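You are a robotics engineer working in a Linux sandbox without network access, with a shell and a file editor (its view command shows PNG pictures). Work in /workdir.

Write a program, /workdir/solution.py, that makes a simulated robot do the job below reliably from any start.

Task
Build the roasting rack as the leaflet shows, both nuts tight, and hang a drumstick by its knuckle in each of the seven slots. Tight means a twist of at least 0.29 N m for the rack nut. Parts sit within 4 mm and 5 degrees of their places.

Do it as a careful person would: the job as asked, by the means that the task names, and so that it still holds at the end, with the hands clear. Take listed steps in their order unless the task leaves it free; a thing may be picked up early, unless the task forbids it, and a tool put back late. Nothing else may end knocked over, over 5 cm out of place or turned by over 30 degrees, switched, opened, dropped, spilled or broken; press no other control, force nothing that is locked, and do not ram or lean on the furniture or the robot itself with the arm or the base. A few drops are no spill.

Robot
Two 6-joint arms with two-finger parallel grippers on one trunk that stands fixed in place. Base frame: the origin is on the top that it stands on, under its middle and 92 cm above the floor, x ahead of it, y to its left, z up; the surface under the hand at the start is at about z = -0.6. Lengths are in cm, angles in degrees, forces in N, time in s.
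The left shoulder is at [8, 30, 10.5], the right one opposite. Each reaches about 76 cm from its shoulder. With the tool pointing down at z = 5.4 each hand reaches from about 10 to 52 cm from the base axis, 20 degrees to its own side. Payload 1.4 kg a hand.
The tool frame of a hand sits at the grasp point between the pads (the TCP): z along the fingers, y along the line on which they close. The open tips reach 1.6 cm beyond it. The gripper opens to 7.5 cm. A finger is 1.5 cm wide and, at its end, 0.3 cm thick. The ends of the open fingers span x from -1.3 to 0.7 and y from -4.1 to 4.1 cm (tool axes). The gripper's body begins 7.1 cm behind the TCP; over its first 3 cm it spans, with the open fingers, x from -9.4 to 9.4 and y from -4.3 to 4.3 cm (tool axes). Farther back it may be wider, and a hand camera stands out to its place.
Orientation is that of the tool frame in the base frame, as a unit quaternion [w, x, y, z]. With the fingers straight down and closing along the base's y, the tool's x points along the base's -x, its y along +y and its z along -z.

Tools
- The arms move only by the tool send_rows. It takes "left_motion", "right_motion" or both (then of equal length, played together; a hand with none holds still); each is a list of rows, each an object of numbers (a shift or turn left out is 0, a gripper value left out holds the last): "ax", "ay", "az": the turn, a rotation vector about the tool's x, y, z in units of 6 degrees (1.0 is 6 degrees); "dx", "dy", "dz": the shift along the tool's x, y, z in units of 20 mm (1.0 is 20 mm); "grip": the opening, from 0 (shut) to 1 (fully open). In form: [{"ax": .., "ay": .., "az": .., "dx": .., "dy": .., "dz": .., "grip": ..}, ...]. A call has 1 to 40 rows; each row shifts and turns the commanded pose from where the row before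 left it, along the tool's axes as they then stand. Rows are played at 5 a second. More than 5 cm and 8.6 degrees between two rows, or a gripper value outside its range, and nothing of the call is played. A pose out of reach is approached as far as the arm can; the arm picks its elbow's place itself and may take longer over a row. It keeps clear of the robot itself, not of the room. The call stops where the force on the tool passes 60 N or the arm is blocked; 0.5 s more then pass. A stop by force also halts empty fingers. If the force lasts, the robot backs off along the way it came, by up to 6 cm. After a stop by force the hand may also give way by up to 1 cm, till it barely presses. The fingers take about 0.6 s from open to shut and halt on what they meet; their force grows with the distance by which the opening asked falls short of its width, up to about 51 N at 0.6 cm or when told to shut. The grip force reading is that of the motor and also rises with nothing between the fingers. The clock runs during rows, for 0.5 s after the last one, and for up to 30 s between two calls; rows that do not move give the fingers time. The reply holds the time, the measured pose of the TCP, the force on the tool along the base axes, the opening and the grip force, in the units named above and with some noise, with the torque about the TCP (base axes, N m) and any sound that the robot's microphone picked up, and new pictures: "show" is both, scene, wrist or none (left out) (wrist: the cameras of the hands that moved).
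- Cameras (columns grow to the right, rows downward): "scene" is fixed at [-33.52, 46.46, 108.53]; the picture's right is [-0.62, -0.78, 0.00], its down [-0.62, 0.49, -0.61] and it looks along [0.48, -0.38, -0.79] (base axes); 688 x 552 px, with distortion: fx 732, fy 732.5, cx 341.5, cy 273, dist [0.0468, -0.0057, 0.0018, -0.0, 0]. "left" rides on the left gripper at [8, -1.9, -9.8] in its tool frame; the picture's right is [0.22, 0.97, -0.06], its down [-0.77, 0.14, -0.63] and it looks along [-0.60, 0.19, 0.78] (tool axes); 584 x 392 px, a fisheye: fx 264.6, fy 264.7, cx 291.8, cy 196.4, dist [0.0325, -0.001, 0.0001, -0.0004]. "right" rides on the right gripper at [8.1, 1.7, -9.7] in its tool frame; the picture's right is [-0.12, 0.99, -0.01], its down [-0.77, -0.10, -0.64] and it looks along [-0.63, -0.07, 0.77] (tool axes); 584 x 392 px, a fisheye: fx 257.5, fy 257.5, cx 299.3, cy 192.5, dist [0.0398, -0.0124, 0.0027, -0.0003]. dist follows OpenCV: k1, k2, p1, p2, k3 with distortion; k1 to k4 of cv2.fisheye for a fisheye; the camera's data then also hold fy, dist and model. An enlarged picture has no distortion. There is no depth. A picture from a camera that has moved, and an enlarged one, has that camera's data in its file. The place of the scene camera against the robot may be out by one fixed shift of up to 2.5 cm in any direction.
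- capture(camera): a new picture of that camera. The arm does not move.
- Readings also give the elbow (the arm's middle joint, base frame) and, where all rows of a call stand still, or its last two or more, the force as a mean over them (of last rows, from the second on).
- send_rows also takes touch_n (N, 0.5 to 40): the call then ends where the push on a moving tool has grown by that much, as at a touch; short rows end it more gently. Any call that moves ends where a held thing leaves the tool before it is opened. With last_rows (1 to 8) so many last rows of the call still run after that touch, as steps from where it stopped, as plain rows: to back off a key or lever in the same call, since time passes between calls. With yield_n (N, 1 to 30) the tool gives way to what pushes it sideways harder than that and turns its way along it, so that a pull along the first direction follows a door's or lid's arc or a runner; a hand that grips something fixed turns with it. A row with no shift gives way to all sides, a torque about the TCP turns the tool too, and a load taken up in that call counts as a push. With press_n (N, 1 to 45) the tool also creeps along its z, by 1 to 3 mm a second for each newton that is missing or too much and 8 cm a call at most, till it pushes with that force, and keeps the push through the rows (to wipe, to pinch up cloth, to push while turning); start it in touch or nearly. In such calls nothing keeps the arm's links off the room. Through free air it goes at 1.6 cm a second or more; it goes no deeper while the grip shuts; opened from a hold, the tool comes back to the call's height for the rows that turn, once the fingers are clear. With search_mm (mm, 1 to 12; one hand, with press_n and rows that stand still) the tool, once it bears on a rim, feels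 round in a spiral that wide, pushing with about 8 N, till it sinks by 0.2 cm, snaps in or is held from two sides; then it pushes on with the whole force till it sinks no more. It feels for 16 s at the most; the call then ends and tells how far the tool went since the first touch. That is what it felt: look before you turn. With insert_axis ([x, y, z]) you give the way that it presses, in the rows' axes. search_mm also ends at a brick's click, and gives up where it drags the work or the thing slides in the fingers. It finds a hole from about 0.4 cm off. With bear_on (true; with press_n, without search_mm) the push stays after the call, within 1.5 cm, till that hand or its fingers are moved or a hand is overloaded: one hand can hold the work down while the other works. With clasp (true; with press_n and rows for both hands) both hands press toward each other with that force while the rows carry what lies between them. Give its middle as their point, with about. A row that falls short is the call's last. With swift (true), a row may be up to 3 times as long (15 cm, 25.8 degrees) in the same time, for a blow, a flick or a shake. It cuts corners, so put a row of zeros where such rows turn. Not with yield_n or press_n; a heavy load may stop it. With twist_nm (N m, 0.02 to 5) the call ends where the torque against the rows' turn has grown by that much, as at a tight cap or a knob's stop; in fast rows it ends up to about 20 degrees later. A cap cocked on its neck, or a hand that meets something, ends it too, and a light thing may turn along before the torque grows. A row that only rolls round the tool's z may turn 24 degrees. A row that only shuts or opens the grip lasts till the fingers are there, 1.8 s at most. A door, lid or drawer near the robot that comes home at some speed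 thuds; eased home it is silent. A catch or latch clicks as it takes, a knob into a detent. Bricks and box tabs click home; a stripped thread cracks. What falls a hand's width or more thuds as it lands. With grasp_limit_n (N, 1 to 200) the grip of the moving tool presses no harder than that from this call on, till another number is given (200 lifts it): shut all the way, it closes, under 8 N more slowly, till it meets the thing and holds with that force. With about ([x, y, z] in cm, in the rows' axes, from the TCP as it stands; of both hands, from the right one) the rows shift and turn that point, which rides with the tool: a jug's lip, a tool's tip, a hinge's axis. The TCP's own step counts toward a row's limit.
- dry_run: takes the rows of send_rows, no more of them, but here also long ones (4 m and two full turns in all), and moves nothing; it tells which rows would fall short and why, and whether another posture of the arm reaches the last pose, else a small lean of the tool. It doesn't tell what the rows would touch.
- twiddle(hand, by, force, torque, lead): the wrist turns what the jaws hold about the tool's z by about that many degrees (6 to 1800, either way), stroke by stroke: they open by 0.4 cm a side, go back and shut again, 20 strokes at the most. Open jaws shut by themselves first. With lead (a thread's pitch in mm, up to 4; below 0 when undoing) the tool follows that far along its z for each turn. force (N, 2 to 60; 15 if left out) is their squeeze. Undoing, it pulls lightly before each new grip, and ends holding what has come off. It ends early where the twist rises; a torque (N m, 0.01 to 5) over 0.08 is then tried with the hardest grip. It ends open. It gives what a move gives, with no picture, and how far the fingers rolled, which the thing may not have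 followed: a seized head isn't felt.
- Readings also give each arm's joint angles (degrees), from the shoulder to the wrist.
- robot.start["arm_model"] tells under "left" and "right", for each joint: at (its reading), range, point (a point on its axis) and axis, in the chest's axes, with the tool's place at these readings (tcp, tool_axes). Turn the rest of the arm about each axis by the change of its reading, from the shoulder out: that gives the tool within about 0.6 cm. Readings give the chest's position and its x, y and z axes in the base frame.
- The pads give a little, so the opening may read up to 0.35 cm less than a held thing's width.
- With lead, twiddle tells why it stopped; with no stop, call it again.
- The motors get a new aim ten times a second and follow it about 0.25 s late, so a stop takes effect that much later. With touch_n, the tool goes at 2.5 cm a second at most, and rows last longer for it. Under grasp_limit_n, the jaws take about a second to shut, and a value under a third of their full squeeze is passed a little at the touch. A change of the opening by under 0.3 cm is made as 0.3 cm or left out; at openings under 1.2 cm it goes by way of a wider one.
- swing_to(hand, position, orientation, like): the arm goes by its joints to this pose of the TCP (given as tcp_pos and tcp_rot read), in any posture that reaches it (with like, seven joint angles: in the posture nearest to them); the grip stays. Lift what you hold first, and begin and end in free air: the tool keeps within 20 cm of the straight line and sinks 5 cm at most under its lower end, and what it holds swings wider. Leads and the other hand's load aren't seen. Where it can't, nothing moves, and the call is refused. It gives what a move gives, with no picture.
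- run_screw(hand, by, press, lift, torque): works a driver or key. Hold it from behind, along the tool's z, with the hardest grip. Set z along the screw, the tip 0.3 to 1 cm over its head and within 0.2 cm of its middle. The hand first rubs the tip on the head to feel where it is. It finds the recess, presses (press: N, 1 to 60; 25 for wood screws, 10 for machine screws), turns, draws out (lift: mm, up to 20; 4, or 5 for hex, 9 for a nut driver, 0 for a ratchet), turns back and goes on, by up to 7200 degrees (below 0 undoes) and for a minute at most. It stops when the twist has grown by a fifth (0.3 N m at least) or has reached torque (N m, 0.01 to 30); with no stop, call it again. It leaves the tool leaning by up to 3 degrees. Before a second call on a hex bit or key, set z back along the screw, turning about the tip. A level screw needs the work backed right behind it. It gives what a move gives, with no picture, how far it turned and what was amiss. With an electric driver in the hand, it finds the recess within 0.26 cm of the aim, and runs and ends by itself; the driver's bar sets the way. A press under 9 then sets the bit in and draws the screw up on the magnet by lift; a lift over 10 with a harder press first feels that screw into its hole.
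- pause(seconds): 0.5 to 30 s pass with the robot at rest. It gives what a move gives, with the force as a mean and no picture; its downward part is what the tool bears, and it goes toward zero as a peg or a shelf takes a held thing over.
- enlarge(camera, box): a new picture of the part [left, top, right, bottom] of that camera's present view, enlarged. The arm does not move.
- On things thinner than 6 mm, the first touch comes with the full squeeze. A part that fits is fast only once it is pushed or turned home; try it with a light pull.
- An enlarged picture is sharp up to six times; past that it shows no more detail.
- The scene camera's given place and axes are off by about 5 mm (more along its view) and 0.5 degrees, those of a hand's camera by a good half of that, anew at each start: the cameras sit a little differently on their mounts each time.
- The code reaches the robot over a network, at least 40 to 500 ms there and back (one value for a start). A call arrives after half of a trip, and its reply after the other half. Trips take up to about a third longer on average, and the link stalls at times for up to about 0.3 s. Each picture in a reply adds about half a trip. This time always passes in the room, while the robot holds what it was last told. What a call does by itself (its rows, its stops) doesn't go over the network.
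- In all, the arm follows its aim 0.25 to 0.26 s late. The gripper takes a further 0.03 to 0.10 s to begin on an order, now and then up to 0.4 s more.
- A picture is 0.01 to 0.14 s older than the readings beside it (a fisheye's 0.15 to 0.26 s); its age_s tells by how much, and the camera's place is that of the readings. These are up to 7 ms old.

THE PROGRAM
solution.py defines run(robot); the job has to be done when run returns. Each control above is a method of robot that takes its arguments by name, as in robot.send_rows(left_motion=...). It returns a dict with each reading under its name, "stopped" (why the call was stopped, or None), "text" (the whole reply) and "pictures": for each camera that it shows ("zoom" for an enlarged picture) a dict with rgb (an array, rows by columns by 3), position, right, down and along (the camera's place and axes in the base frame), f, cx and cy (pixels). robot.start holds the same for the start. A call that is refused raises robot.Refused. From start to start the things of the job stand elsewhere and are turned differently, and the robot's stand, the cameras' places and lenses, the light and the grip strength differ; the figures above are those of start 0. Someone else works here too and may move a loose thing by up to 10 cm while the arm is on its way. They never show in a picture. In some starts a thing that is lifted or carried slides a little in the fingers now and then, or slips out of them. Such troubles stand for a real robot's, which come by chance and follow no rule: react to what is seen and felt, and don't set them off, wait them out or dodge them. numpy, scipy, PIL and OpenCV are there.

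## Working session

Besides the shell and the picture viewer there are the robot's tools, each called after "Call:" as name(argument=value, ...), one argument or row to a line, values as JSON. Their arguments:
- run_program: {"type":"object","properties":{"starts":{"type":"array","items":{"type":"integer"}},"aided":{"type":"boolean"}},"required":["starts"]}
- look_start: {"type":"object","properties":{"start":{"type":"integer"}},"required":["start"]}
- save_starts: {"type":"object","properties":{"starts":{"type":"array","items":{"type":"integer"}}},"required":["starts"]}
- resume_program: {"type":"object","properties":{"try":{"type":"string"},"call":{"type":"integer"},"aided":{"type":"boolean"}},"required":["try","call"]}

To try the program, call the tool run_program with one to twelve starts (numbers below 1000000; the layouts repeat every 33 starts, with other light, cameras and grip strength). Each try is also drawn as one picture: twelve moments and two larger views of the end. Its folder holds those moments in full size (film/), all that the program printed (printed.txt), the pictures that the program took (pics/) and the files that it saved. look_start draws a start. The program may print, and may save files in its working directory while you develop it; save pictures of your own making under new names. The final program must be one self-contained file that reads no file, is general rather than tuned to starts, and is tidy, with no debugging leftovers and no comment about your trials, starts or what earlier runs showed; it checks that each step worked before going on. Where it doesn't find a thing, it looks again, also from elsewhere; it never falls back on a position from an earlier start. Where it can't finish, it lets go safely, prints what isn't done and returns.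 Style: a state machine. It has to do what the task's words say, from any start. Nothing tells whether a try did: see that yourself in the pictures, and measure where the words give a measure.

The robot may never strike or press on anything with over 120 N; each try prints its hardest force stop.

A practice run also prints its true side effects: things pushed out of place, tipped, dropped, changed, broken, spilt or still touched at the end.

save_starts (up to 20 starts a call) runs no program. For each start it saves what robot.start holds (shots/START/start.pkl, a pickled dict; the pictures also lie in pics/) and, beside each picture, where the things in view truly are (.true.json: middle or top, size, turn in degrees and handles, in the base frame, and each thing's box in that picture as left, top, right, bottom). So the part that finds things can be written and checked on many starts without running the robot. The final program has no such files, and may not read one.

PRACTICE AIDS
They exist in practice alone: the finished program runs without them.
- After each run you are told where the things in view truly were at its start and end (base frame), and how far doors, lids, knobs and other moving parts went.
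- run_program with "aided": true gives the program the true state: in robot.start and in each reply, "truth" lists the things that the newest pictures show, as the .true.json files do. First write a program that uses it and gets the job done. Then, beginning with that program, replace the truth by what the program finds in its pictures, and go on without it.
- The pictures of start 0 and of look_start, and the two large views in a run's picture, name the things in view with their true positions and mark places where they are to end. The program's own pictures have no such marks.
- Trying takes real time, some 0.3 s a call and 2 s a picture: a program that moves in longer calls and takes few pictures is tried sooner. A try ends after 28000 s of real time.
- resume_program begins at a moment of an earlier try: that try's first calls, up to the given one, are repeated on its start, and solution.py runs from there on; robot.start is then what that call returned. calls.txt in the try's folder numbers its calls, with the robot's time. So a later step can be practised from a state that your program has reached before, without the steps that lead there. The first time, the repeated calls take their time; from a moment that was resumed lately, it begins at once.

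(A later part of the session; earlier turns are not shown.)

```bash
cd /workdir && sed -n 1,420p src/job.py
```

```text
# ----------------------------------------------------------------- handling
SQUEEZE = {"post": 200, "rail": 200, "nut": 25, "drumstick": 3}
RAIL_TOP, STUD_TOP = SOCKET_FLOOR + POST_SHOULDER + RAIL_THICKNESS, SOCKET_FLOOR + POST_LENGTH
# How far a part may be from where it is thought to be: as it lies, in the fingers, and in the rack.
LYING = {"post": (0.25, 0.25, 0.02, 0.1, 0.1, 8), "rail": (0.25, 0.25, 0.03, 0.1, 0.1, 1), "nut": (0.25, 0.25, 0.02, 0, 0, 0),
         "drumstick": (0.25, 0.25, 0.05, 0.5, 0.5, 3)}
HELD = {"post": (0.06, 0.04, 0.06, 0.3, 0.7, 0.3), "rail": (0.1, 0.05, 0.1, 0.5, 2, 0.5), "nut": (0.08, 0.05, 0.08, 0.5, 2, 0.5),
        "drumstick": (0.15, 0.05, 0.15, 2, 7, 2), "knuckle": (0.06, 0.03, 0.06, 0.5, 1, 0.5)}
BUILT = {"tray": (0.2, 0.2, 0.01, 0, 0, 0.7), "post": (0.15, 0.15, 0.1, 0.5, 0.5, 1), "rail": (0.25, 0.25, 0.02, 0.4, 0.4, 1),
         "nut": (0.15, 0.15, 0.06, 0, 0, 0), "drumstick": (0.2, 0.2, 0.03, 1, 1, 0)}


class Lost(Trouble):
    def __init__(self, part):
        super().__init__(f"the {part.kind} is not where it was")
        self.part = part


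class Hands:
    """Looking at, taking and setting down parts."""

    def __init__(self, robot):
        self.calibration = Calibration(robot.start)
        self.arms = [Arm(robot, hand, self.calibration) for hand in SIDE]
        self.room = Room(self.arms)
        self.tray = self.rail = self.scale = None

    def holder(self):
        return next((arm for arm in self.arms if arm.load), None)

    def park(self, arm):
        side = SIDE[arm.hand]
        rest = np.array([side * np.clip(1.5 * (side * self.tray.T[1, 3] - 6), 0, 40) if self.tray else 0, -20, 84, 86, 0, 0])
        if norm(rest - arm.aim) > 1:
            arm.sweep(self.room.route(arm, rest))

    def travel(self, arm, q):
        self.park(self.room.other(arm))
        arm.sweep(self.room.route(arm, q))

    def go_to(self, arm, target):
        self.travel(arm, arm.nearest(target[None])[0])

    def inspect(self, points, side, reach, margin):
        """A wide and an enlarged picture of some points, from about that side, by the hand that can take them best."""
        target = np.reshape(points, (-1, 3)).mean(0)
        choices = [c for arm in self.arms for c in self.room.viewpoints(arm, target, side, reach)]
        if not choices:
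            return []
        _, arm, q = min(choices, key=lambda c: c[0])
        self.travel(arm, q)
        return [arm.glance(), arm.look(points, margin)]

    def move_rack(self, change):
        for part in self.room.parts:
            if part.seat is not None:
                part.T = change @ part.T

    def track(self, part, views, spread, centre=None, outline=None):
        """Find a part anew near its place; with the tray or the fitted rail, the whole rack goes along."""
        frame = pose(p=part.corners().mean(0) if centre is None else centre)
        if part is self.rail:
            covers = [p.corners() for p in self.room.fitted("nut") + self.room.fitted("drumstick")]
            views = [view.without(covers) for view in views]
        fit = refit(OUTLINES[outline] if outline else part.outline(), views, part.T, part.scale, frame, spread)
        if fit.support < (0.4 if part.seat == 0 else 0.5):
            raise Lost(part)
        if part.seat == 0:
            level = [pose(turn(Z, heading(T[:3, 0])), T[:3, 3] * (1, 1, 0)) for T in (fit.T, part.T)]
            self.move_rack(level[0] @ inv(level[1]))
        part.T = fit.T

    def grips(self, arm, part):
        return -0.45 < arm.opening - WIDTHS[part.kind] * self.scale < 0.3

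    def check_hold(self, arm, views, outline=None):
        """Find the hand's load anew in its pictures, and rule out what it hides there."""
        part, tool, outline = arm.load, arm.tool(), outline or arm.load.kind
        guess, frame = tool @ arm.hold, tool @ pose(p=0.7 * Z)
        if outline == "drumstick":
            swings = frame @ pose(turn(Y, range(-44, 45, 22))) @ inv(frame) @ dangle(tool, arm.hold)
            fits = [Fit(OUTLINES[outline], views, T, self.scale, frame, HELD[outline]) for T in swings]
            fit = max(fits, key=lambda f: (f.merit - 0.2) * f.pieces)
        else:
            fit = refit(OUTLINES[outline], views, guess, self.scale, frame, HELD[outline])
        if fit.support < 0.35 or not self.grips(arm, part):
            raise Trouble(f"the {part.kind} is not in the fingers as it should be")
        part.T, arm.hold = fit.T, inv(tool) @ fit.T
        for view in views:
            view.hide(apply(part.T, OUTLINES[outline][:, :3] * self.scale))

    def seize(self, plan):
        """Look at the part from close by and take hold of it; the pads centre it and draw it square."""
        arm, part, spread = plan.arm, plan.part, LYING[plan.part.kind]
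        P('fetch', part.kind, part.T[:3, 3], arm.hand, float(plan.merit), 'z', (part.T @ plan.grasp)[:3, 2])
        arm.grip(SPANS[part.kind] * self.scale)
        self.go_to(arm, before(part, part.T @ plan.grasp))
        expected = part.points()
        self.track(part, [arm.look(part.corners(), 3)], spread)
        if norm(part.points() - expected).max() > 1.2:
            raise Trouble(f"the {part.kind} has moved")
        if part.kind == "rail":
            arm.slide(shifted(part.T @ plan.grasp, 1.7 * Z))
            self.track(part, [arm.glance()], spread)
            arm.creep(shifted(part.T @ plan.grasp, 1.7 * Z))
        elif norm(part.points() - expected).max() > 0.4:
            arm.slide(before(part, part.T @ plan.grasp))
        arm.slide(part.T @ plan.grasp, 0.7)
        arm.creep(part.T @ plan.grasp)
        P('miss', (inv(part.T @ plan.grasp) @ arm.tool())[:3, 3], arm.force, 'sag', arm.sag)
        arm.grip(0, SQUEEZE[part.kind])
        P('open', arm.opening - WIDTHS[part.kind] * self.scale)
        if not self.grips(arm, part):
            raise Lost(part)
        off = inv(arm.tool()) @ part.T @ plan.grasp
        arm.load, arm.hold = part, pose(turn(turn_of(off) * Y), off[:3, 3] * (1, 0, 1)) @ inv(plan.grasp)
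        arm.lift = arm.tool()[None]

    def fetch(self, plan):
        """Take a part and lift it; a drumstick is raised about its thick end."""
        self.seize(plan)
        arm, part, rises = plan.arm, plan.part, np.outer(np.arange(0, 4.3, 0.6), Z)
        if part.kind == "drumstick":
            arc = np.linspace(min(math.asin(max(part.T[2, 2], 0)), 1.0), 1.05, 11)
            rises = 9 * (np.outer(np.cos(arc), unit(part.T[:3, 2] * (1, 1, 0))) + np.outer(np.sin(arc), Z))
            rises = np.vstack([rises, rises[-1] + np.outer(np.arange(1, 6), Z * self.scale)]) - rises[0]
        arm.lift = shifted(arm.tool(), rises)
        arm.follow(arm.lift[1:], give=60)

    def let_go(self, arm):
        """Take the push off, open the fingers and draw back; a drumstick first comes to rest in a light grip."""
        part, hanging = arm.load, arm.load.kind == "drumstick"
        arm.send([arm.q])
        if hanging:
            arm.squeeze = 1
            arm.wait(6)
            P('light', arm.opening, arm.reply[arm.hand + '_finger_force'])
        part.T = arm.tool() @ arm.hold
        arm.grip((3.6 if hanging else SPANS[part.kind]) * self.scale, 6 if hanging else 200)
        arm.load = None
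        arm.slide(before(part, arm.tool()), 0.7, give=40)

    def put_back(self, arm):
        self.go_to(arm, arm.lift[-1])
        arm.follow(arm.lift[::-1], give=60)
        self.let_go(arm)

    def enter(self, arm, sight, points, press):
        """Try until the load slips past a rim; sight() looks and gives the pose in which the load meets the rim."""
        rim_pose = sight()
        for attempt in range(14):
            aside = self.room.random.normal(0, min(0.015 * attempt, 0.1), 3) * (1, 1, 0)
            arm.slide(shifted(rim_pose, 0.35 * Z + aside) @ inv(arm.hold), 0.4)
            for _ in range(3):
                arm.creep(shifted(rim_pose, 0.2 * Z + aside) @ inv(arm.hold), apply(arm.hold, points), 0.06)
                rim_pose = sight()
                above = apply(arm.load.T, points) - apply(rim_pose, points)
                P('above', above.ravel(), 'sag', arm.sag)
                if norm((above - aside)[:, :2]).max() < 0.1:
                    break
            arm.slide(shifted(rim_pose, -press * Z + aside) @ inv(arm.hold), 0.2)
            below = apply(arm.tool() @ arm.hold, points) - apply(rim_pose, points)
            P('below', below.ravel(), arm.force)
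            if below[:, 2].max() < -0.5 * press:
                return rim_pose
            if below[:, 2].min() > 0.1:
                arm.hold = inv(arm.tool()) @ shifted(arm.tool() @ arm.hold, -below[:, 2].min() * Z)
        raise Trouble(f"the {arm.load.kind} does not go in")


# ------------------------------------------------------------------ the job
# Angles of the right arm from which its camera looks over the counter; the left arm mirrors them.
SURVEY = np.array([(3, -8, 82, 84, 0, 0), (22, -12, 84, 86, -25, 60), (8, -5, 79, 86, 20, -100), (20, -12, 88, 76, 0, 20),
                   (30, 0, 74, 86, -25, 110), (38, 5, 69, 86, 25, -50), (48, 15, 59, 76, -10, 30), (55, -5, 83, 82, -30, -20),
                   (50, 12, 62, 86, 10, -112), (65, 12, 64, 86, -25, 85)], float)
COUNTS = {"rail": 1, "drumstick": 7, "post": 2, "nut": 2}
PITCH, TWIST_AIM, TWIST_ENOUGH = 0.1, 0.39, 0.33
MOST_TROUBLES, MOST_SEARCHES = 30, 6


class Job(Hands):
    """The state machine: each state is a method that returns the name of the next one."""

    def __init__(self, robot):
        super().__init__(robot)
        self.missing, self.tight, self.mirages, self.troubles = [], set(), [], []
        self.part, self.checked, self.searches, self.refusal = None, False, 0, robot.Refused

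    def run(self):
        state = "rise"
        while state:
            P('STATE', state); self.state = state; checkpoint(state, self)
            try:
                state = getattr(self, state)()
            except (Trouble, self.refusal) as trouble:
                print(f"{state}: {trouble}")
                P('TROUBLE', state, trouble)
                self.troubles.append(trouble)
                state = "recover" if len(self.troubles) < MOST_TROUBLES else "finish"

    # Finding the parts
    def rise(self):
        """Lift the hands to where their cameras can look over the counter."""
        shares = np.arange(1, 11) / 10
        self.arms[0].grip(1.1)
        for arm in self.arms:
            T = arm.tool()
            pitches = turn(unit(np.cross(T[:3, 3] - foot(arm.hand), Z)), 35 * shares)
            arm.send(arm.nearest(pose(pitches @ T[:3, :3], T[:3, 3] + np.outer(shares, Z) * (25 - T[2, 3]))))
            arm.grip(1.1)
            arm.sweep([self.outlooks(arm)[0]])
        return "survey"

    @staticmethod
    def outlooks(arm):
        return SURVEY * np.where([1, 0, 0, 0, 1, 1], -SIDE[arm.hand], 1)

    def scan(self):
        views = []
        for arm in self.arms[::-1]:
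            for q in self.outlooks(arm) + self.room.random.normal(0, 3 * min(self.searches, 2), SURVEY.shape) * (1, 0, 0, 0, 0, 0):
                arm.sweep([q])
                views.append(arm.picture(*WIDE))
            arm.sweep([self.outlooks(arm)[0]])
        return views

    def survey(self):
        """Calibrate the arms on the counter, and find the parts and the tall things around them."""
        views = self.calibration.learn(self.scan())
        self.views = views
        tray = max(find_tray(views), key=lambda f: f.merit, default=None)
        if tray is None or tray.support < 0.7:
            self.searches += 1
            return "survey" if self.searches < 3 else "finish"
        self.scale, self.tray = tray.scale, Part("tray", tray.T, tray.scale)
        self.tray.seat = 0
        self.room.parts.append(self.tray)
        self.missing = [Part(kind, self.tray.at(0, 14, 0), self.scale) for kind, count in COUNTS.items() for _ in range(count)]
        self.rail = self.missing[0]
        self.adopt(views, "rail")
        self.adopt(views, "drumstick")
        self.room.chart(views)
        self.room.fence()
        views += self.look_round(self.tray.at(0, 14, 6)[:3, 3], 32)
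        self.adopt(views, "post")
        self.adopt(views, "nut")
        return "choose"

    def look_round(self, centre, reach):
        sides = turn(Z, self.room.random.uniform(0, 120) + np.arange(3) * 120) @ (0.6, 0, 1)
        return [view for side in sides for view in self.inspect(centre, side, reach, 17)]

    def adopt(self, views, kind, fallen=False):
        """Give the missing parts of a kind the best of the free places at which the views show one."""
        def credit(fit):
            return fit.merit - 0.1 * sum(norm(fit.T[:3, 3] - place) < 1.5 for place in self.mirages)

        wanted = [p for p in self.missing if p.kind == kind]
        if kind == "tray":
            fits = [f for f in find_tray(views) if abs(f.scale / self.scale - 1) < 0.015 and norm((f.T - self.tray.T)[:3, 3]) < 12]
        else:
            fits = find(views, kind, self.scale, COUNTS[kind] + 5, fallen)
        for fit in sorted(fits, key=credit, reverse=True):
            P('cand', kind, fit.T[:3, 3], fit.T[:3, 2], float(fit.merit), fit.support)
            if wanted and fit.support > 0.55 and credit(fit) > 0.25 and (kind == "tray" or self.room.overlap(wanted[0], fit.T) < 0.45):
                part = wanted.pop(0)
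                if kind == "tray":
                    self.move_rack(fit.T @ inv(part.T))
                part.T = fit.T
                self.missing.remove(part)
                self.room.parts.append(part)
                P('adopt', kind, fit.T[:3, 3], fit.T[:3, 2], float(fit.merit), fit.support)
        self.room.fence()

    def search(self):
        """Look for a missing part: where it was last, then at ever other places round the tray."""
        part, self.searches = self.missing[0], self.searches + 1
        if self.searches > MOST_SEARCHES:
            return "finish"
        places = [self.tray.at(*spot, 0) for spot in ((22, 6), (-22, 6), (0, 14), (0, -8))]
        places = [part.T, *sorted(places, key=lambda T: norm((T - part.T)[:2, 3])), part.T]
        self.adopt(self.look_round(places[self.searches - 1][:3, 3] * (1, 1, 0) + 3 * Z, 32), part.kind, True)
        if part not in self.missing:
            self.searches = 0
        return "choose"

    def choose(self):
        """The leaflet's next step."""
        if self.missing:
            return "search"
        if self.room.loose("post"):
            return "stand_post"
        if self.room.loose("rail"):
            return "lay_rail"
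        if len(self.tight) < COUNTS["nut"]:
            return "fit_nut"
        if self.room.loose("drumstick"):
            return "hang_drumstick"
        if not self.checked:
            return "check"
        return "reseat_drumstick" if self.askew() else "finish"

    def candidates(self, kind):
        """The arms and parts among which to choose: just the one that is held, if there is one."""
        if self.holder() and self.holder().load.kind != kind:
            self.put_back(self.holder())
        if self.holder():
            return [(self.holder(), self.holder().load)]
        return [(arm, part) for arm in self.arms for part in self.room.loose(kind)]

    def free_seats(self, kind, seats):
        return [seat for seat in seats if seat not in [p.seat for p in self.room.all(kind)]]

    def take(self, plans):
        """Settle on the best of these plans and get its part into the hand, unless it is in the rack."""
        plan = max(plans, key=lambda p: p.merit)
        self.part, self.checked = plan.part, False
        if plan.merit < HOPELESS:
            raise Trouble(f"no hand can move the {plan.part.kind}")
        if not plan.arm.load and plan.part.seat is None:
            self.fetch(plan)
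        return plan.arm, plan.part, plan.goal

    def shift(self, part, stops, worth):
        """Carry a loose part to one of these poses, from which it can be taken better."""
        if not len(stops):
            raise Trouble(f"there is no room to turn the {part.kind}")
        arm, _, stop = self.take(plan_carry(self.room, arm, part, stops, 4, worth=worth) for arm in self.arms)
        P('shift', stops[stop][:3, 3], stops[stop][:3, 2])
        self.go_to(arm, shifted(stops[stop], 4 * Z) @ inv(arm.hold))
        self.check_hold(arm, [arm.glance()])
        arm.slide(shifted(stops[stop], -0.3 * Z) @ inv(arm.hold), 0.5)
        self.let_go(arm)
        if part is self.rail:
            self.track(part, [arm.glance()], (0.25, 0.25, 0.1, 1, 1, 1))
        else:
            self.lose(part)

    def turn_round(self, part, stops, goals, merit):
        """Shift a part to a stop from which its goals can be reached with more than this merit; tells whether there is one."""
        stops = stops[[self.room.room_for(part, T, [self.tray] * (part is self.rail)) > 0.7 for T in stops]]
        onward = np.array([max(plan_carry(self.room, arm, part, goals, 4, T).merit for arm in self.arms) for T in stops])
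        better = onward > max(merit + 0.2, HOPELESS)
        stops, worth = stops[better], np.minimum(onward[better], 0.5) - 0.03 * norm((stops[better] - self.tray.T)[:, :2, 3])
        if not len(stops) or max(plan_carry(self.room, arm, part, stops, 4).merit for arm in self.arms) < max(merit, HOPELESS):
            return False
        self.shift(part, stops, worth)
        return True

    # Building the rack
    def stand_post(self):
        tray, depth = self.tray, SOCKET_TOP - SOCKET_FLOOR
        xs, yaws = combinations(self.free_seats("post", (-SOCKET_X, SOCKET_X)), range(0, 360, 90))
        seats = pose(turn(Z, yaws), (np.outer(xs, X) + SOCKET_FLOOR * Z) * self.scale)
        plan = max((plan_carry(self.room, arm, post, tray.T @ seats, 5) for arm, post in self.candidates("post")), key=lambda p: p.merit)
        if plan.merit < -0.3 and not self.holder():
            middle, turns = plan.part.points().mean(0), turn(Z, range(0, 360, 30))
            places = middle, tray.T[:3, 3] + (middle[2] - underside(plan.part, plan.part.T) + TRAY_FLOOR) * Z
            stops = np.concatenate([pose(turns, place) @ shifted(plan.part.T, -middle) for place in places])
            if self.turn_round(plan.part, stops, tray.T @ seats, plan.merit):
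                return "choose"
        arm, post, seat = self.take([plan])

        def over_floor(height):
            return shifted(tray.T @ seats[seat], height * self.scale * Z)

        def sight():
            mouth = over_floor(depth)[:3, 3]
            views = [arm.glance(), arm.look([mouth, (arm.tool() @ arm.hold)[:3, 3]], 2.5)]
            self.check_hold(arm, views)
            self.track(tray, views, BUILT["tray"], mouth)
            return over_floor(depth)

        self.go_to(arm, over_floor(depth + 2.5) @ inv(arm.hold))
        self.enter(arm, sight, [(0, 0, 0)], 1.0)
        arm.slide(over_floor(-1.2) @ inv(arm.hold), 0.4)
        short = (inv(over_floor(0)) @ arm.tool() @ arm.hold)[2, 3]
        P('home', (inv(over_floor(0)) @ arm.tool() @ arm.hold)[:3, 3], arm.force)
        if short > depth - 1:
            raise Trouble("the post does not go home")
        post.seat = xs[seat]
        self.let_go(arm)
        post.T = over_floor(0)
        self.track(post, [arm.look(post.points())], BUILT["post"], post.T[:3, 3])
        return "check" if short > 0.35 else "choose"

    def lay_rail(self):
        """Lay the rail on the studs with its four slots to the front, if need be by way of a rest across the tray."""
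        tray, holes = self.tray, np.outer((-SOCKET_X, SOCKET_X), X * self.scale)
        goals = tray.at(0, 0, RAIL_TOP)[None]
        plan = max((plan_carry(self.room, arm, rail, goals, 3.5) for arm, rail in self.candidates("rail")), key=lambda p: p.merit)
        P('rail merit', float(plan.merit))
        if plan.merit < 0.1 and not self.holder():
            yaw, x, along = combinations([*range(45, 136, 15), *range(-135, -44, 15)], (-3, 0, 3), (-3, 0, 3))
            stops = tray.at(0, 0, TRAY_RIM + RAIL_THICKNESS) @ pose(turn(Z, yaw), np.outer(x, X)) @ pose(p=np.outer(along, X))
            if self.turn_round(self.rail, stops, goals, plan.merit):
                return "choose"
        arm, rail, _ = self.take([plan])

        def sight():
            views = [arm.glance(), arm.look(apply(arm.tool() @ arm.hold, holes), 3)]
            self.check_hold(arm, views)
            self.track(tray, views, BUILT["tray"], outline="frame")
            return tray.at(0, 0, STUD_TOP + RAIL_THICKNESS)

        self.go_to(arm, tray.at(0, 0, STUD_TOP + 2.3) @ inv(arm.hold))
        self.enter(arm, sight, holes, 0.8)
        arm.slide(tray.at(0, 0, RAIL_TOP - 0.5) @ inv(arm.hold), 0.3)
        P('home', (apply(arm.tool() @ arm.hold, holes) - apply(tray.at(0, 0, RAIL_TOP), holes)).ravel(), arm.force)
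        self.let_go(arm)
        rail.T = tray.at(0, 0, RAIL_TOP)
        self.track(rail, [arm.look(rail.points())], (0.2, 0.2, 0.1, 1, 1, 1))
        P('rail', (inv(tray.T) @ rail.T)[:3, 3] / self.scale, turn_of(inv(tray.T) @ rail.T))
        if norm(apply(rail.T, holes) - apply(tray.at(0, 0, RAIL_TOP), holes)).max() > 0.7:
            raise Trouble("the rail is not on both studs")
        rail.seat, rail.T = 0, tray.at(0, 0, RAIL_TOP)
        return "choose"
```

```bash
cd /workdir && sed -n 420,660p src/job.py
```

```text
    def fit_nut(self):
        loose = self.candidates("nut")
        begun = [(arm, nut) for arm in self.arms for nut in self.room.fitted("nut") if nut not in self.tight]
        x = begun[0][1].seat if begun else self.free_seats("nut", (SOCKET_X, -SOCKET_X))[0]
        arm, nut, (grasp, high, low) = self.take(plan_nut(self.room, arm, nut, self.rail.at(x, 0, 0), lean)
                                                 for arm, nut in begun or loose for lean in range(5, 36, 5))
        P('stroke', high, low, grasp[0, 2])
        post = next(p for p in self.room.all("post") if p.seat == x)
        if arm.load:
            self.start_nut(arm, post, high, low)
        else:
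            arm.grip(SPANS["nut"] * self.scale)
            self.go_to(arm, before(nut, self.rail.at(x, 0, 0) @ pose(turn(Z, high)) @ grasp))
        self.screw(arm, nut, post, grasp, high, low)
        self.tight.add(nut)
        arm.slide(before(nut, arm.tool()), give=40)
        return "choose"

    def start_nut(self, arm, post, high, low):
        """Measure the stud from two sides, set the nut on it and give it a first turn."""
        nut, views = arm.load, []
        arm.hold = arm.hold @ pose(turn(Z, heading(inv(arm.hold)[:3, 1]) - 90))

        def on_stud(yaw, height=0.0):
            return pose(turn(Z, heading(self.rail.T[:3, 0]) + yaw), post.at(0, 0, POST_LENGTH)[:3, 3] + height * Z)

        def sight():
            views.extend([arm.glance(), arm.look(on_stud(0, 1.2)[:3, 3], 3.2)])
            self.check_hold(arm, views[-2:])
            return on_stud(high)

        for yaw in (max(high - 90, low), high):
            self.go_to(arm, on_stud(yaw, 1.8) @ inv(arm.hold))
            sight()
        self.track(self.rail, views, BUILT["rail"], on_stud(0)[:3, 3])
        post.T = self.rail.at(post.seat, 0, SOCKET_FLOOR - RAIL_TOP)
        self.track(post, views[1::2], (0.12, 0.12, 0.05, 0, 0, 0), outline="stud")
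        self.enter(arm, sight, [(0, 0, 0)], 0.8)
        arm.follow(on_stud(np.linspace(high, low, 20), -0.9) @ inv(arm.hold))
        nut.seat, nut.T, arm.load = post.seat, on_stud(0, -0.6), None

    def screw(self, arm, nut, post, grasp, high, low):
        """Run a nut down stroke by stroke: lightly and fast at first, then with a firm grip, feeling the twist."""
        idle, attempts = [arm.torque[2]], 0

        def at(yaw, press=0.0):
            floor = post.at(0, 0, RAIL_TOP - SOCKET_FLOOR)[2, 3]
            return pose(turn(Z, heading(self.rail.T[:3, 0]) + yaw), (*nut.T[:2, 3], floor + 0.4 - press)) @ grasp

        def gap():
            self.track(nut, [arm.glance(), arm.look(nut.points(), 3)], BUILT["nut"])
            P('gap', float(nut.T[2, 3] - post.at(0, 0, RAIL_TOP - SOCKET_FLOOR)[2, 3]), nut.T[:3, 3])
            return nut.T[2, 3] - post.at(0, 0, RAIL_TOP - SOCKET_FLOOR)[2, 3]

        for count in range(int(14 * 360 / (high - low))):
            arm.grip(3.8 * self.scale)
            now = high - heading((inv(arm.tool(arm.aim) @ inv(grasp)) @ at(high + 20) @ inv(grasp))[:3, 0]) % 360 + 20
            arm.follow(at(np.linspace(now, high, 2 + int(abs(high - now) / 16))[1:]), swift=True)
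            if count % 3 == 0 or attempts:
                height = gap()
            arm.creep(at(high), within=0.1)
            if height > 0.25:
                arm.grip(0, 12)
                arm.follow(at(np.linspace(high, low, 2 + (high - low) // 14)[1:], 0.4), swift=True)
                idle.append(arm.torque[2])
                P('fast', arm.opening, arm.force, arm.torque)
                height -= PITCH * (high - low) / 360
                continue
            twist = self.wrench(arm, lambda yaw: at(yaw, 2 + 0.7 * min(attempts, 2)), high, low, idle)
            attempts += twist > 0.2
            if twist > (TWIST_AIM if attempts < 3 else TWIST_ENOUGH):
                arm.grip(3.8 * self.scale)
                if gap() > 0.25:
                    raise Trouble("the nut is stuck above the rail")
                return
            if attempts > 4:
                break
        raise Trouble("the nut does not get tight")

    @staticmethod
    def wrench(arm, pressed, yaw, low, idle):
        """One firm stroke that bears down on the rack; it ends where the twist is enough or grows no more."""
        arm.grip(0)
        arm.slide(pressed(yaw), 0.5)
        twists = [0.0, 0.0]
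        while yaw > low:
            yaw = max(yaw - np.interp(twists[-1], (0.05, 0.1, 0.3), (24, 10, 3)), low)
            arm.follow([pressed(yaw)] * 2, swift=True)
            twists.append(arm.torque[2] - np.median(idle))
            if max(twists) < 0.06:
                idle.append(arm.torque[2])
            steady = np.convolve(twists, (0.5, 0.5), "valid")
            if steady[-1] > TWIST_AIM or steady.max() > 0.2 and steady[-3:].max() < steady[:-3].max(initial=0) + 0.02:
                break
        P('wrench', float(yaw), np.array(twists[2:]), float(np.median(idle)), arm.opening, arm.force, (inv(pressed(yaw)) @ arm.tool())[:3, 3])
        arm.send([arm.q])
        return steady.max()

    # Hanging the drumsticks
    def hang_drumstick(self):
        rail, slots, arm = self.rail, self.free_seats("drumstick", SLOTS), self.holder()
        if arm:
            slot = max((s for s in slots if s[1] == slots[0][1]), key=lambda s: hanging_ways(self.room, arm, rail, s)[2].max())
        else:
            arm, _, slot = self.take(plan_drumsticks(self.room, rail, slots))
        self.sight_drumstick(arm, slot, "drumstick")
        arm.squeeze = 6
        yaw, lean, merit = hanging_ways(self.room, arm, rail, slot)
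        tools = leaning(yaw, lean, np.zeros(3), 0.0)
        tilts = (inv(rail.T) @ tools @ arm.hold)[:, :2, 2]
        tool = tools[np.argmax(merit - norm(tilts * (4, 1.5)) + self.room.whim(arm.load, len(merit)))]
        self.go_to(arm, self.over_slot(arm, tool, slot, *HANGING_WAY[0]))
        self.track(rail, self.sight_drumstick(arm, slot, "drumstick"), BUILT["rail"], knuckle_spot(rail, slot, 0, 0))
        arm.slide(self.over_slot(arm, tool, slot, *HANGING_WAY[1]), 0.7)
        self.track(rail, self.sight_drumstick(arm, slot, "knuckle"), BUILT["rail"], knuckle_spot(rail, slot, 0, 0))
        arm.creep(self.over_slot(arm, tool, slot, *HANGING_WAY[1]))
        lowest = max(-0.05 - lowest_tip(inv(rail.T) @ self.over_slot(arm, tool, slot, 0, 0)), 0) / self.scale
        arm.slide(self.over_slot(arm, tool, slot, 0, min(lowest + 0.7, HANGING_WAY[1][1])), 0.4)
        self.set_down_knuckle(arm, tool, slot, lowest)
        return "choose"

    def over_slot(self, arm, tool, slot, out, up):
        """The pose, turned like this tool, that puts the held knuckle so far out of its slot and above the rail."""
        return shifted(tool, knuckle_spot(self.rail, slot, out, up) - apply(tool @ arm.hold, KNUCKLE_MIDDLE * self.scale * Z))

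    def sight_drumstick(self, arm, slot, outline):
        views = [arm.glance(), arm.look((arm.tool() @ arm.hold)[:3, 3] - Z, 4)]
        self.check_hold(arm, views, outline)
        P('held', arm.opening, 'axis', arm.load.T[:3, 2], apply(arm.hold, KNUCKLE_MIDDLE * self.scale * Z), 'at', apply(inv(self.rail.T), arm.load.T[:3, 3]) / self.scale - (slot[0], 0, 0))
        return views

    def set_down_knuckle(self, arm, tool, slot, up):
        part, target = arm.load, self.over_slot(arm, tool, slot, 0, up)
        arm.slide(target, 0.3)
        arm.creep(target, within=0.15, tries=2)
        self.sight_drumstick(arm, slot, "knuckle")
        if norm((part.at(0, 0, KNUCKLE_MIDDLE)[:3, 3] - knuckle_spot(self.rail, slot, 0, up)) * (1, 1, 0.6)) > 0.5:
            arm.slide(self.over_slot(arm, tool, slot, *HANGING_WAY[0]), 0.5)
            raise Trouble("the drumstick does not go into its slot")
        part.seat = slot
        self.let_go(arm)
        part.T = self.place_of(part)
        self.track(part, [arm.look(part.T[:3, 3], 4)], BUILT["drumstick"])
        P('hung', slot, apply(inv(self.rail.T), part.T[:3, 3]) / self.scale - (slot[0], 0, 0))

    def place_of(self, drumstick):
        return self.rail.at(drumstick.seat[0], drumstick.seat[1] * HANGING_PLACE, 0)

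    def askew(self):
        """The hanging drumsticks that have crept toward their slots' mouths."""
        return [p for p in self.room.fitted("drumstick") if (inv(self.place_of(p)) @ p.T)[1, 3] * p.seat[1] > 0.27 + 0.05 * p.failures]

    def reseat_drumstick(self):
        part, plans = self.askew()[0], []
        for arm in self.arms:
            yaw, lean, merit = hanging_ways(self.room, arm, self.rail, part.seat, [part])
            k = (merit + self.room.whim(part, len(merit))).argmax()
            pick = leaning(yaw[k], lean[k], part.at(0, 0, KNUCKLE_MIDDLE)[:3, 3], tip_depth(0.45, lean[k]))
            plans.append(Plan(merit[k], arm, part, inv(part.T) @ pick, part.seat))
        arm, _, slot = self.take(plans)
        self.seize(plans[self.arms.index(arm)])
        part.seat, part.failures = None, part.failures + 1
        self.set_down_knuckle(arm, arm.tool(), slot, 0.05)
        return "choose"

    # Checking, recovering and ending
    def check(self):
        """Look over the rack from several sides, and find each of its topmost parts anew."""
        topped = self.rail.seat is not None
        base, height = (self.rail, RAIL_TOP) if topped else (self.tray, RAIL_TOP / 2)
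        views = [view for x in (-9, 9) for side in (-0.6 * X, 0.2 * X)
                 for view in self.inspect(self.tray.at(x, 0, height)[:3, 3], Z + side, 22, 9)]
        try:
            self.track(base, views, BUILT[base.kind])
        except Lost:
            self.lose(self.tray if self.room.fitted("nut") else base)
            return "choose"
        for part in self.room.fitted("nut") + self.room.fitted("drumstick") if topped else self.room.fitted("post"):
            try:
                self.track(part, best_views(views, part.corners()), np.maximum(BUILT[part.kind], (0, 0, 0.4 * (not topped), 0, 0, 0)))
            except Lost:
                self.lose(part)
            P('seen', part.kind, part.seat, (inv(base.T) @ part.T)[:3, 3] / self.scale)
            if part.kind == "post" and part.T[2, 3] > SOCKET_FLOOR + 0.3:
                part.seat = None
        self.checked = True
        return "choose"

    def lose(self, part):
        if part in self.room.parts:
            self.room.parts.remove(part)
            self.missing.append(part)
            self.tight.discard(part)
            part.seat = 0 if part is self.tray else None

    def recover(self):
        """Note what is lost, open empty hands, draw up from what they are close to, and put back what will not go in."""
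        if self.tray is None:
            return "survey" if len(self.troubles) < 3 else "finish"
        lost = getattr(self.troubles[-1], "part", None)
        if lost and lost.seat is None:
            self.mirages.append(lost.T[:3, 3])
            self.lose(lost)
        if self.part:
            self.part.failures += 1
        for arm in self.arms:
            if arm.load:
                arm.wait(4)
                if not self.grips(arm, arm.load):
                    arm.load.T = arm.tool()
                    self.lose(arm.load)
                    arm.load = None
            if not arm.load and arm.span == 0:
                arm.grip(min(arm.opening + 1.2, FULL_OPENING))
            if self.room.clearance(arm, arm.q[None]) < 2 or arm.tool()[2, 3] < 17:
                arm.slide(shifted(arm.tool(), 5 * Z), 0.7, give=60)
        if self.holder() and self.holder().load.failures % 3 == 2:
            self.put_back(self.holder())
        elif self.part and self.part.seat is None and self.part.failures % 3 == 2:
            self.mirages.append(self.part.T[:3, 3])
            self.lose(self.part)
        return "check" if lost and lost.seat is not None else "choose"

    def finish(self):
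        """Set down what is still held, take the hands clear and tell what isn't done."""
        for arm in self.arms:
            with contextlib.suppress(Trouble):
                if arm.load:
                    self.put_back(arm)
                if self.tray:
                    self.park(arm)
        placed = collections.Counter(p.kind for p in self.room.parts if p.seat is not None and (p.kind != "nut" or p in self.tight))
        left = [f"{count - placed[kind]} of {count} {kind}(s)" for kind, count in COUNTS.items() if placed[kind] < count]
        left += ["the last check"] * (not left and (not self.checked or bool(self.missing or self.askew())))
        print("Not done: " + ", ".join(left) if left else "Done: the rack is built and loaded.")


def run(robot):
    Job(robot).run()
```

```bash
cd /workdir && cat src/arm.py src/plan.py
```

```text
# --------------------------------------------------------------------- arms
class Trouble(Exception):
    """A step did not go as planned."""


FULL_OPENING = 7.5
FRICTION = np.array([0.15, 0.55, 0.52, 0.35, 0.3, 0.27])
FINGER_BALLS = np.array([(x, y, z, r) for y, z, r, xs in (
    (0.15, 1.2, 0.4, (-0.6, 0.3)), (0.45, 0, 0.55, (-1.3, 0.2)), (0.85, -1.5, 0.9, (-2.7, -1.4, -0.1)),
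    (1.4, -3.3, 1.4, (-4.4, -2.5, -0.6)), (1.8, -5.3, 1.8, (-7, -4, -1))) for x in xs])
HAND_BALLS = np.array([(*p, 1.9) for p in ring(3.3, 7, (-4.4, 0, -8))] + [(-4.4, 0, z, 3.3) for z in (-10, -14, -18)])
N_HAND_BALLS = 2 * len(FINGER_BALLS) + len(HAND_BALLS) + 3
LINK_BALLS = {1: np.array([(0, 0, z, 4.5) for z in (17, 24)]),
              2: np.array([(x, 0, 5.5, 4.2) for x in (2, 8, 14, 20, 24.5)]),
              3: np.array([(0, 0, -6, 4.5), (4, 0, -6, 4.0), (-4, 0, -6, 4.0)])}
WIDE = (0, -0.85), 1.1


def dangle(tool, hold):
    """The pose into which a drumstick swings when its knuckle is held lightly."""
    y, knuckle = tool[..., :3, 1], (tool @ hold @ (0, 0, KNUCKLE_MIDDLE, 1))[..., :3]
    x = unit(np.cross(y, Z))
    return pose(np.stack([x, y, np.cross(x, y)], -1), knuckle - KNUCKLE_MIDDLE * np.cross(x, y))


class Arm:
    """One arm. Its joint angles are those of the motors; its poses are the true ones."""

    def __init__(self, robot, hand, calibration):
        self.robot, self.hand, self.calibration = robot, hand, calibration
        self.lens, self.reply = robot.start["pictures"][hand], robot.start
        self.aim = self.sent = self.q
        self.span, self.squeeze, self.sag, self.play = FULL_OPENING, 200, np.zeros(6), np.zeros(6)
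        self.load = self.hold = self.lift = self.wide = None

    @property
    def q(self):
        return inverse(self.hand, read_pose(self.reply, self.hand))

    @property
    def opening(self):
        return self.reply[self.hand + "_opening"]

    @property
    def force(self):
        return np.array(self.reply.get(self.hand + "_mean force") or self.reply[self.hand + "_wrist_force"])

    @property
    def torque(self):
        return np.array(self.reply[self.hand + "_ft_torque"])

    def tool(self, q=None):
        """The tool's pose at these angles, or where it stands."""
        q = self.q if q is None else q
        true = q + self.calibration.offset(self.hand, q) + self.play
        return shifted(forward(self.hand, true), self.calibration.stand(self.hand))

    def angles(self, poses):
        q = inverse(self.hand, shifted(poses, -self.calibration.stand(self.hand))) - self.play
        return q - self.calibration.offset(self.hand, q - self.calibration.offset(self.hand, q))

    def nearest(self, poses, give=15):
        """Joint angles along poses; at a joint's limit the tool keeps its place and turns by up to so many degrees."""
        def misfit(q, target):
            off = inv(target) @ self.tool(q)
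            return np.r_[60 * off[:3, 3], turn_of(off) * (1.4, 1, 1)]

        path = np.vstack([self.aim, self.angles(poses)])
        for k in np.nonzero(slack(path[1:]) < 0)[0]:
            guess = np.clip(path[k + 1] if slack(path[k + 1]) > -30 else path[k], LOW, HIGH)
            fit = optimize.least_squares(misfit, guess, bounds=(LOW, HIGH), args=(poses[k],), ftol=1e-3, max_nfev=25)
            if norm(fit.fun) > give:
                raise Trouble("a pose is out of reach")
            path[k + 1] = fit.x
        return path[1:]

    def balls(self, q, span=None):
        """Centres and radii of balls over the fingers (tips first), hand and links; with no span given also over the load."""
        load = self.load if span is None else None
        finger = FINGER_BALLS + (0, (max(self.span, self.opening) if span is None else span) / 2, 0, 0)
        eye = self.calibration.camera(self.hand)[:3, 3]
        hand = [np.stack([finger, finger * (1, -1, 1, 1)], 1).reshape(-1, 4), HAND_BALLS,
                np.c_[np.linspace(eye + (0.8, 0, -0.7), (2, 0, -12.5), 3), [1.6, 1.4, 1.4]]]
        if load:
            hand.append(np.c_[apply(self.hold, load.balls[:, :3]), load.balls[:, 3]])
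        frames, groups = chain(self.hand, q + self.calibration.offset(self.hand, q)), {6: np.vstack(hand), **LINK_BALLS}
        centres = [g[:, :3] @ frames[k][..., :3, :3].swapaxes(-1, -2) + frames[k][..., None, :3, 3] for k, g in groups.items()]
        radii = [g[:, 3] for g in groups.values()]
        if load and load.kind == "drumstick":
            hanging = dangle(frames[6], self.hold)
            centres.append(load.balls[:, :3] @ hanging[..., :3, :3].swapaxes(-1, -2) + hanging[..., None, :3, 3])
            radii.append(load.balls[:, 3])
        return np.concatenate(centres, -2) + self.calibration.stand(self.hand), np.concatenate(radii)

    def send(self, path, span=None, lead=0.0, swift=False):
        """Play a row for each of these joint angles, led by so many degrees; the first row sets the fingers' span."""
        orders = np.vstack([self.sent, np.clip(path + self.sag + lead, LOW - 1.5, HIGH + 1.5)])
        poses, longest = forward(self.hand, orders), np.array([4.8, 8.3]) * (3 if swift else 1)
        poses = np.concatenate([poses[:1]] + [line(a, b, *longest) for a, b in zip(poses, poses[1:])])
        steps = inv(poses[:-1]) @ poses[1:]
        rows = [dict(zip(("ax", "ay", "az", "dx", "dy", "dz"), map(float, r)))
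                for r in np.c_[turn_of(steps) / 6, steps[:, :3, 3] / 2]]
        if span is not None:
            self.span, rows[0]["grip"] = span, float(np.clip(span / FULL_OPENING, 0, 1))
        self.wide = None
        for first in range(0, len(rows), 40):
            self.reply = self.robot.send_rows(swift=swift, grasp_limit_n=self.squeeze,
                                              **{self.hand + "_motion": rows[first:first + 40]})
            why = self.reply["stopped"] or "out of reach" in self.reply["text"] and "the arm fell short"
            if why:
                self.start_afresh()
                raise Trouble(why)
        self.aim, self.sent = np.array(path[-1]), orders[-1]

    def start_afresh(self):
        """After a call that ended early, make the pose that is read the one from which the next rows start."""
        self.aim = self.sent = self.q
        with contextlib.suppress(self.robot.Refused):
            self.reply = self.robot.swing_to(hand=self.hand, position=self.reply[self.hand + "_tcp_pos"],
                                             orientation=self.reply[self.hand + "_tcp_rot"])

    def wait(self, rows=2):
        self.send([self.aim] * rows, lead=self.sent - self.aim - self.sag)

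    def grip(self, span, squeeze=200):
        self.squeeze = squeeze
        self.send([self.aim], span, self.sent - self.aim - self.sag)

    def sweep(self, way):
        """Go through joint angles, starting and ending each stretch softly."""
        corners, path, speed = np.vstack([self.aim, way]), [], 2.5 if self.load else 4.0
        for a, b in zip(corners, corners[1:]):
            poses = forward(self.hand, np.linspace(a, b, 9))
            steps = inv(poses[:-1]) @ poses[1:]
            length = np.maximum(norm(steps[:, :3, 3]), norm(turn_of(steps)) / 1.8).sum()
            pace = np.minimum(np.arange(1, math.ceil(length / speed) + 3), 3.0)
            pace = np.cumsum(np.minimum(pace, pace[::-1]))
            path.append(a + np.outer(pace / pace[-1], b - a))
        self.play = np.zeros(6)
        self.send(np.vstack(path))

    def follow(self, poses, swift=False, give=15):
        """Go through poses, each joint led by what its friction holds it back."""
        path = self.nearest(np.asarray(poses), give)
        moved = path - np.vstack([[self.q] * 3, path])[:-3]
        self.send(path, lead=FRICTION * np.tanh(moved / 0.15), swift=swift)

    def slide(self, target, step=1.0, give=15):
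        self.follow(line(self.tool(self.aim), target, step), give=give)

    def creep(self, target, points=(0, 0, 0), within=0.08, tries=4):
        """Work against sag and friction until the readings put these points of the tool on the target."""
        for _ in range(tries):
            if norm((apply(self.tool(), points) - apply(target, points)) * (1, 1, 0.6)).max() < within:
                break
            self.follow([target])
            self.sag = np.clip(self.sag + 0.4 * (self.aim - self.q), -1, 1)

    def picture(self, centre, half):
        reply = self.robot.enlarge(camera=self.hand, box=zoom_box(self.lens, centre, half))
        return self.calibration.view(reply["pictures"]["zoom"], self.hand, self.opening)

    def glance(self):
        """A wide picture from where the hand stands; it also tells the joints' play."""
        if self.wide is None:
            self.wide = self.picture(*WIDE)
            self.calibration.locate(self.wide)
            self.play = self.wide.play
        return self.wide

    def look(self, points, margin=1.0):
        """A picture that is enlarged on these points."""
        wide = self.glance()
        seen = apply(inv(wide.T), np.reshape(points, (-1, 3)))
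        depth = np.maximum(seen[:, 2:], 0.45 * norm(seen)[:, None])
        lo, hi = ((seen[:, :2] - margin) / depth).min(0), ((seen[:, :2] + margin) / depth).max(0)
        hi[1] = max(hi[1], 2 * WIDE[0][1] - lo[1])
        view = self.picture((lo + hi) / 2, np.clip((hi - lo).max() / 2, 0.25, 1.4))
        self.calibration.place(view, wide.play)
        view.doubt = wide.doubt
        return view


# ------------------------------------------------------------------- grasps
TIP, PAD_MIDDLE, PAD_HALF = 1.6, -0.15, 0.85
WIDTHS = {"post": POST_WIDTH, "rail": SLOT_PITCH - 2 * SLOT_HALF, "nut": 2 * NUT_RADIUS, "drumstick": 2 * KNUCKLE_RADIUS}
SPANS = {"post": 4.0, "rail": 5.25, "nut": 4.6, "drumstick": 4.2}
HANGING_PLACE, HANGING_Y, HANGING_WAY, HANGING_LAG = 1.9, 1.65, ((5.5, 1.3), (2.3, 1.2), (0, 0.5), (0, 4)), 16

HOPELESS = -5
Plan = collections.namedtuple("Plan", "merit arm part grasp goal")


def leaning(yaw, lean, spot, depth):
    """Tool poses that lean from straight down, the camera's side sinking, with the spot so deep between the tips."""
    R = turn(Z, yaw) @ turn(Y, -np.asarray(lean, float)) @ DOWN
    return pose(R, spot - R[..., 0] * PAD_MIDDLE - R[..., 2] * (TIP - np.asarray(depth)[..., None]))


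def tip_depth(height, lean):
    """How deep a spot at this height over a floor can lie between tips that lean so far."""
    return (height - PAD_HALF * abs(np.sin(np.radians(lean)))) / np.cos(np.radians(lean))


def nut_grasps(yaw, lean, scale):
    return leaning(yaw, lean, Z * 1.15 * scale, tip_depth(1.15 * scale - 0.2, lean))


def lowest_tip(tools):
    return (tools[..., 2, :] @ np.transpose([(PAD_MIDDLE + side * PAD_HALF, 0, TIP, 1) for side in (-1, 1)])).min(-1)


def underside(part, T):
    return (T[..., 2, :3] @ OUTLINES[part.kind][:, :3].T).min(-1) * part.scale + T[..., 2, 3]


def grasps(part, T):
    """Tool poses, in the frame of a part that rests at T, by which it can be carried, and what speaks against each."""
    s, floor = part.scale, underside(part, T)
    if part.kind == "post":
        yaw, lean, height = combinations(range(0, 360, 90), range(-50, 61, 10), (10.5, 12.3))
        picks, against = T @ leaning(yaw, lean, np.outer(height, Z * s), 1.4), abs(lean - 10) / 300
    elif part.kind == "nut":
        yaw, lean = combinations(range(0, 360, 30), range(-180, 180, 10))
        picks = T @ leaning(yaw, lean, Z * 1.15 * s, 0.9)
        against = abs(picks[:, 2, 1]) + abs(picks[:, 2, 0]) / 4
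    else:
        yaw, lean, tab = combinations((90, -90), range(0, 51, 10), (-1, 0, 1))
        spots = np.c_[tab * SLOT_PITCH / 2, np.where(tab, 2.35, -2.35), np.full(len(tab), -RAIL_THICKNESS / 2)]
        picks, raised = T @ leaning(yaw, lean, spots * s, tip_depth(1.1 * s, lean)), T[2, 3] > 1.5
        floor, against = floor * (not raised), 0.1 * abs(tab) + (abs(lean - 25) / 200 if raised else lean / 5)
    return inv(T) @ shifted(picks, np.outer(np.maximum(floor + 0.08 - lowest_tip(picks), 0), Z)), against


def before(part, picks):
    """Where the hand stands just before it closes in."""
    return shifted(picks, -6 * picks[..., :3, 2] if part.kind == "post" else 4.5 * Z)


def merit_of(comfort):
    """A grasp with little room counts as much worse, and one with none as hopeless."""
    return comfort - 3 * np.maximum(0.25 - comfort, 0) - 9 * (comfort <= 0)


def pick_comfort(room, arm, part, picks):
    return room.comfort(arm, [picks, before(part, picks)], SPANS[part.kind] * part.scale, [part])


def plan_carry(room, arm, part, goals, rise, start=None, worth=0.0):
    """The grasp and the index of the goal that suit best for setting a part down from so far above."""
    start = part.T if start is None else start
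    if arm.load:
        holds, against, comfort = inv(arm.hold)[None], np.zeros(1), np.ones(1)
    else:
        holds, against = grasps(part, start)
        comfort = pick_comfort(room, arm, part, start @ holds)
    comfort = np.repeat(comfort[:, None], len(goals), 1)
    live = np.nonzero(comfort > 0)
    ends = goals[live[1]] @ holds[live[0]]
    comfort[live] = np.minimum(comfort[live], room.comfort(arm, [ends, shifted(ends, rise * Z)], WIDTHS[part.kind] + 1, [part]))
    merit = merit_of(comfort) + worth - (against + room.whim(part, len(holds)))[:, None]
    k, goal = np.unravel_index(merit.argmax(), merit.shape)
    return Plan(merit.max(), arm, part, holds[k], goal)


def stroke(room, arm, nut, seat, grasp):
    """The widest range of turns about a nut's axis, highest first, that the arm can make with this grasp."""
    yaws, run, best = np.arange(0, -720, -10), [], []
    poses = seat @ pose(turn(Z, yaws[:36])) @ grasp
    comfort = room.comfort(arm, [shifted(poses, Z * rise) for rise in (0.4, 2.4)], SPANS["nut"], [nut])
    for yaw, free in zip(yaws, np.tile(comfort > 0.15, 2)):
        run = run + [yaw] if free else []
        best = max(best, run, key=len)
    return (best[0], best[-1]) if best else (0, 0)


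def plan_nut(room, arm, nut, seat, lean):
    """How an arm would take a nut with this lean; the goal is the grasp and the stroke with which it would turn it."""
    grasp, turns = nut_grasps(0, lean, nut.scale), pose(turn(Z, np.arange(0, 360, 15)))
    comfort, (high, low) = pick_comfort(room, arm, nut, nut.T @ turns @ grasp), stroke(room, arm, nut, seat, grasp)
    comfort += bool(arm.load) * 99 + 0.1 * np.maximum(np.minimum(np.roll(comfort, 2), np.roll(comfort, -2)), 0)
    merit = merit_of(min(comfort.max(), 0.6, (high - low - 40) / 100)) + min(high - low, 170) / 170 - abs(lean - 15) / 100
    return Plan(merit + room.whim(nut), arm, nut, turns[comfort.argmax()] @ grasp, (grasp, high, low))


def knuckle_spot(rail, slot, out, up):
    """Where a knuckle's middle is, so far out of its slot and above the rail."""
    return rail.at(slot[0], slot[1] * (HANGING_Y + out), KNUCKLE_MIDDLE + up)[:3, 3]


def hanging_ways(room, arm, rail, slot, skip=()):
    """Yaws and leans with which the hand can bring a knuckle into a slot, and the merit of each."""
    yaw, lean = combinations(np.arange(0, 360, 15), range(-20, 46, 5))
    poses = [leaning(yaw + heading(rail.T[:3, 1]), lean, knuckle_spot(rail, slot, *step), 0.8) for step in HANGING_WAY]
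    merit = merit_of(np.minimum(room.comfort(arm, poses, 3.4, skip), 0.6)) - 0.2 * abs(np.sin(np.radians(yaw)))
    return yaw + heading(rail.T[:3, 1]), lean, merit - abs(lean - 12) / 200


def knuckle_picks(room, arm, part):
    """Tool poses that take a lying drumstick, the leans at which it will then hang straight, and the merit of each."""
    side, lean, roll = combinations((1, -1), range(-30, 41, 10), (0, -8, 8))
    knuckle, axis = part.at(0, 0, KNUCKLE_MIDDLE)[:3, 3], part.T[:3, 2]
    picks = pose(turn(axis, roll), knuckle) @ leaning(
        heading(np.outer(side, axis)), lean, np.zeros(3), tip_depth(1.05 * part.scale - abs(roll) / 50, lean))
    merit = merit_of(np.minimum(pick_comfort(room, arm, part, picks), 0.6)) - abs(lean) / 200 - abs(roll) / 25
    return picks, lean + side * HANGING_LAG, merit + room.whim(part, len(merit))


def plan_drumsticks(room, rail, slots):
    """Share the loose drumsticks out among the free slots; gives the plans for the first open row."""
    loose = room.loose("drumstick")
    picks = {(arm, part): knuckle_picks(room, arm, part) for arm in room.arms for part in loose}
    ways = {(arm, slot): hanging_ways(room, arm, rail, slot) for arm in room.arms for slot in slots}

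    def plan(arm, part, slot):
        (poses, straight, here), (_, leans, there) = picks[arm, part], ways[arm, slot]
        merit = here + (there - abs(straight[:, None] - leans) / 80).max(1)
        return Plan(merit.max(), arm, part, inv(part.T) @ poses[merit.argmax()], slot)

    table = [[max((plan(arm, part, slot) for arm in room.arms), key=lambda p: p.merit) for slot in slots] for part in loose]
    pairs = zip(*optimize.linear_sum_assignment([[p.merit for p in row] for row in table], maximize=True))
    return [table[i][j] for i, j in pairs if slots[j][1] == slots[0][1]]
```

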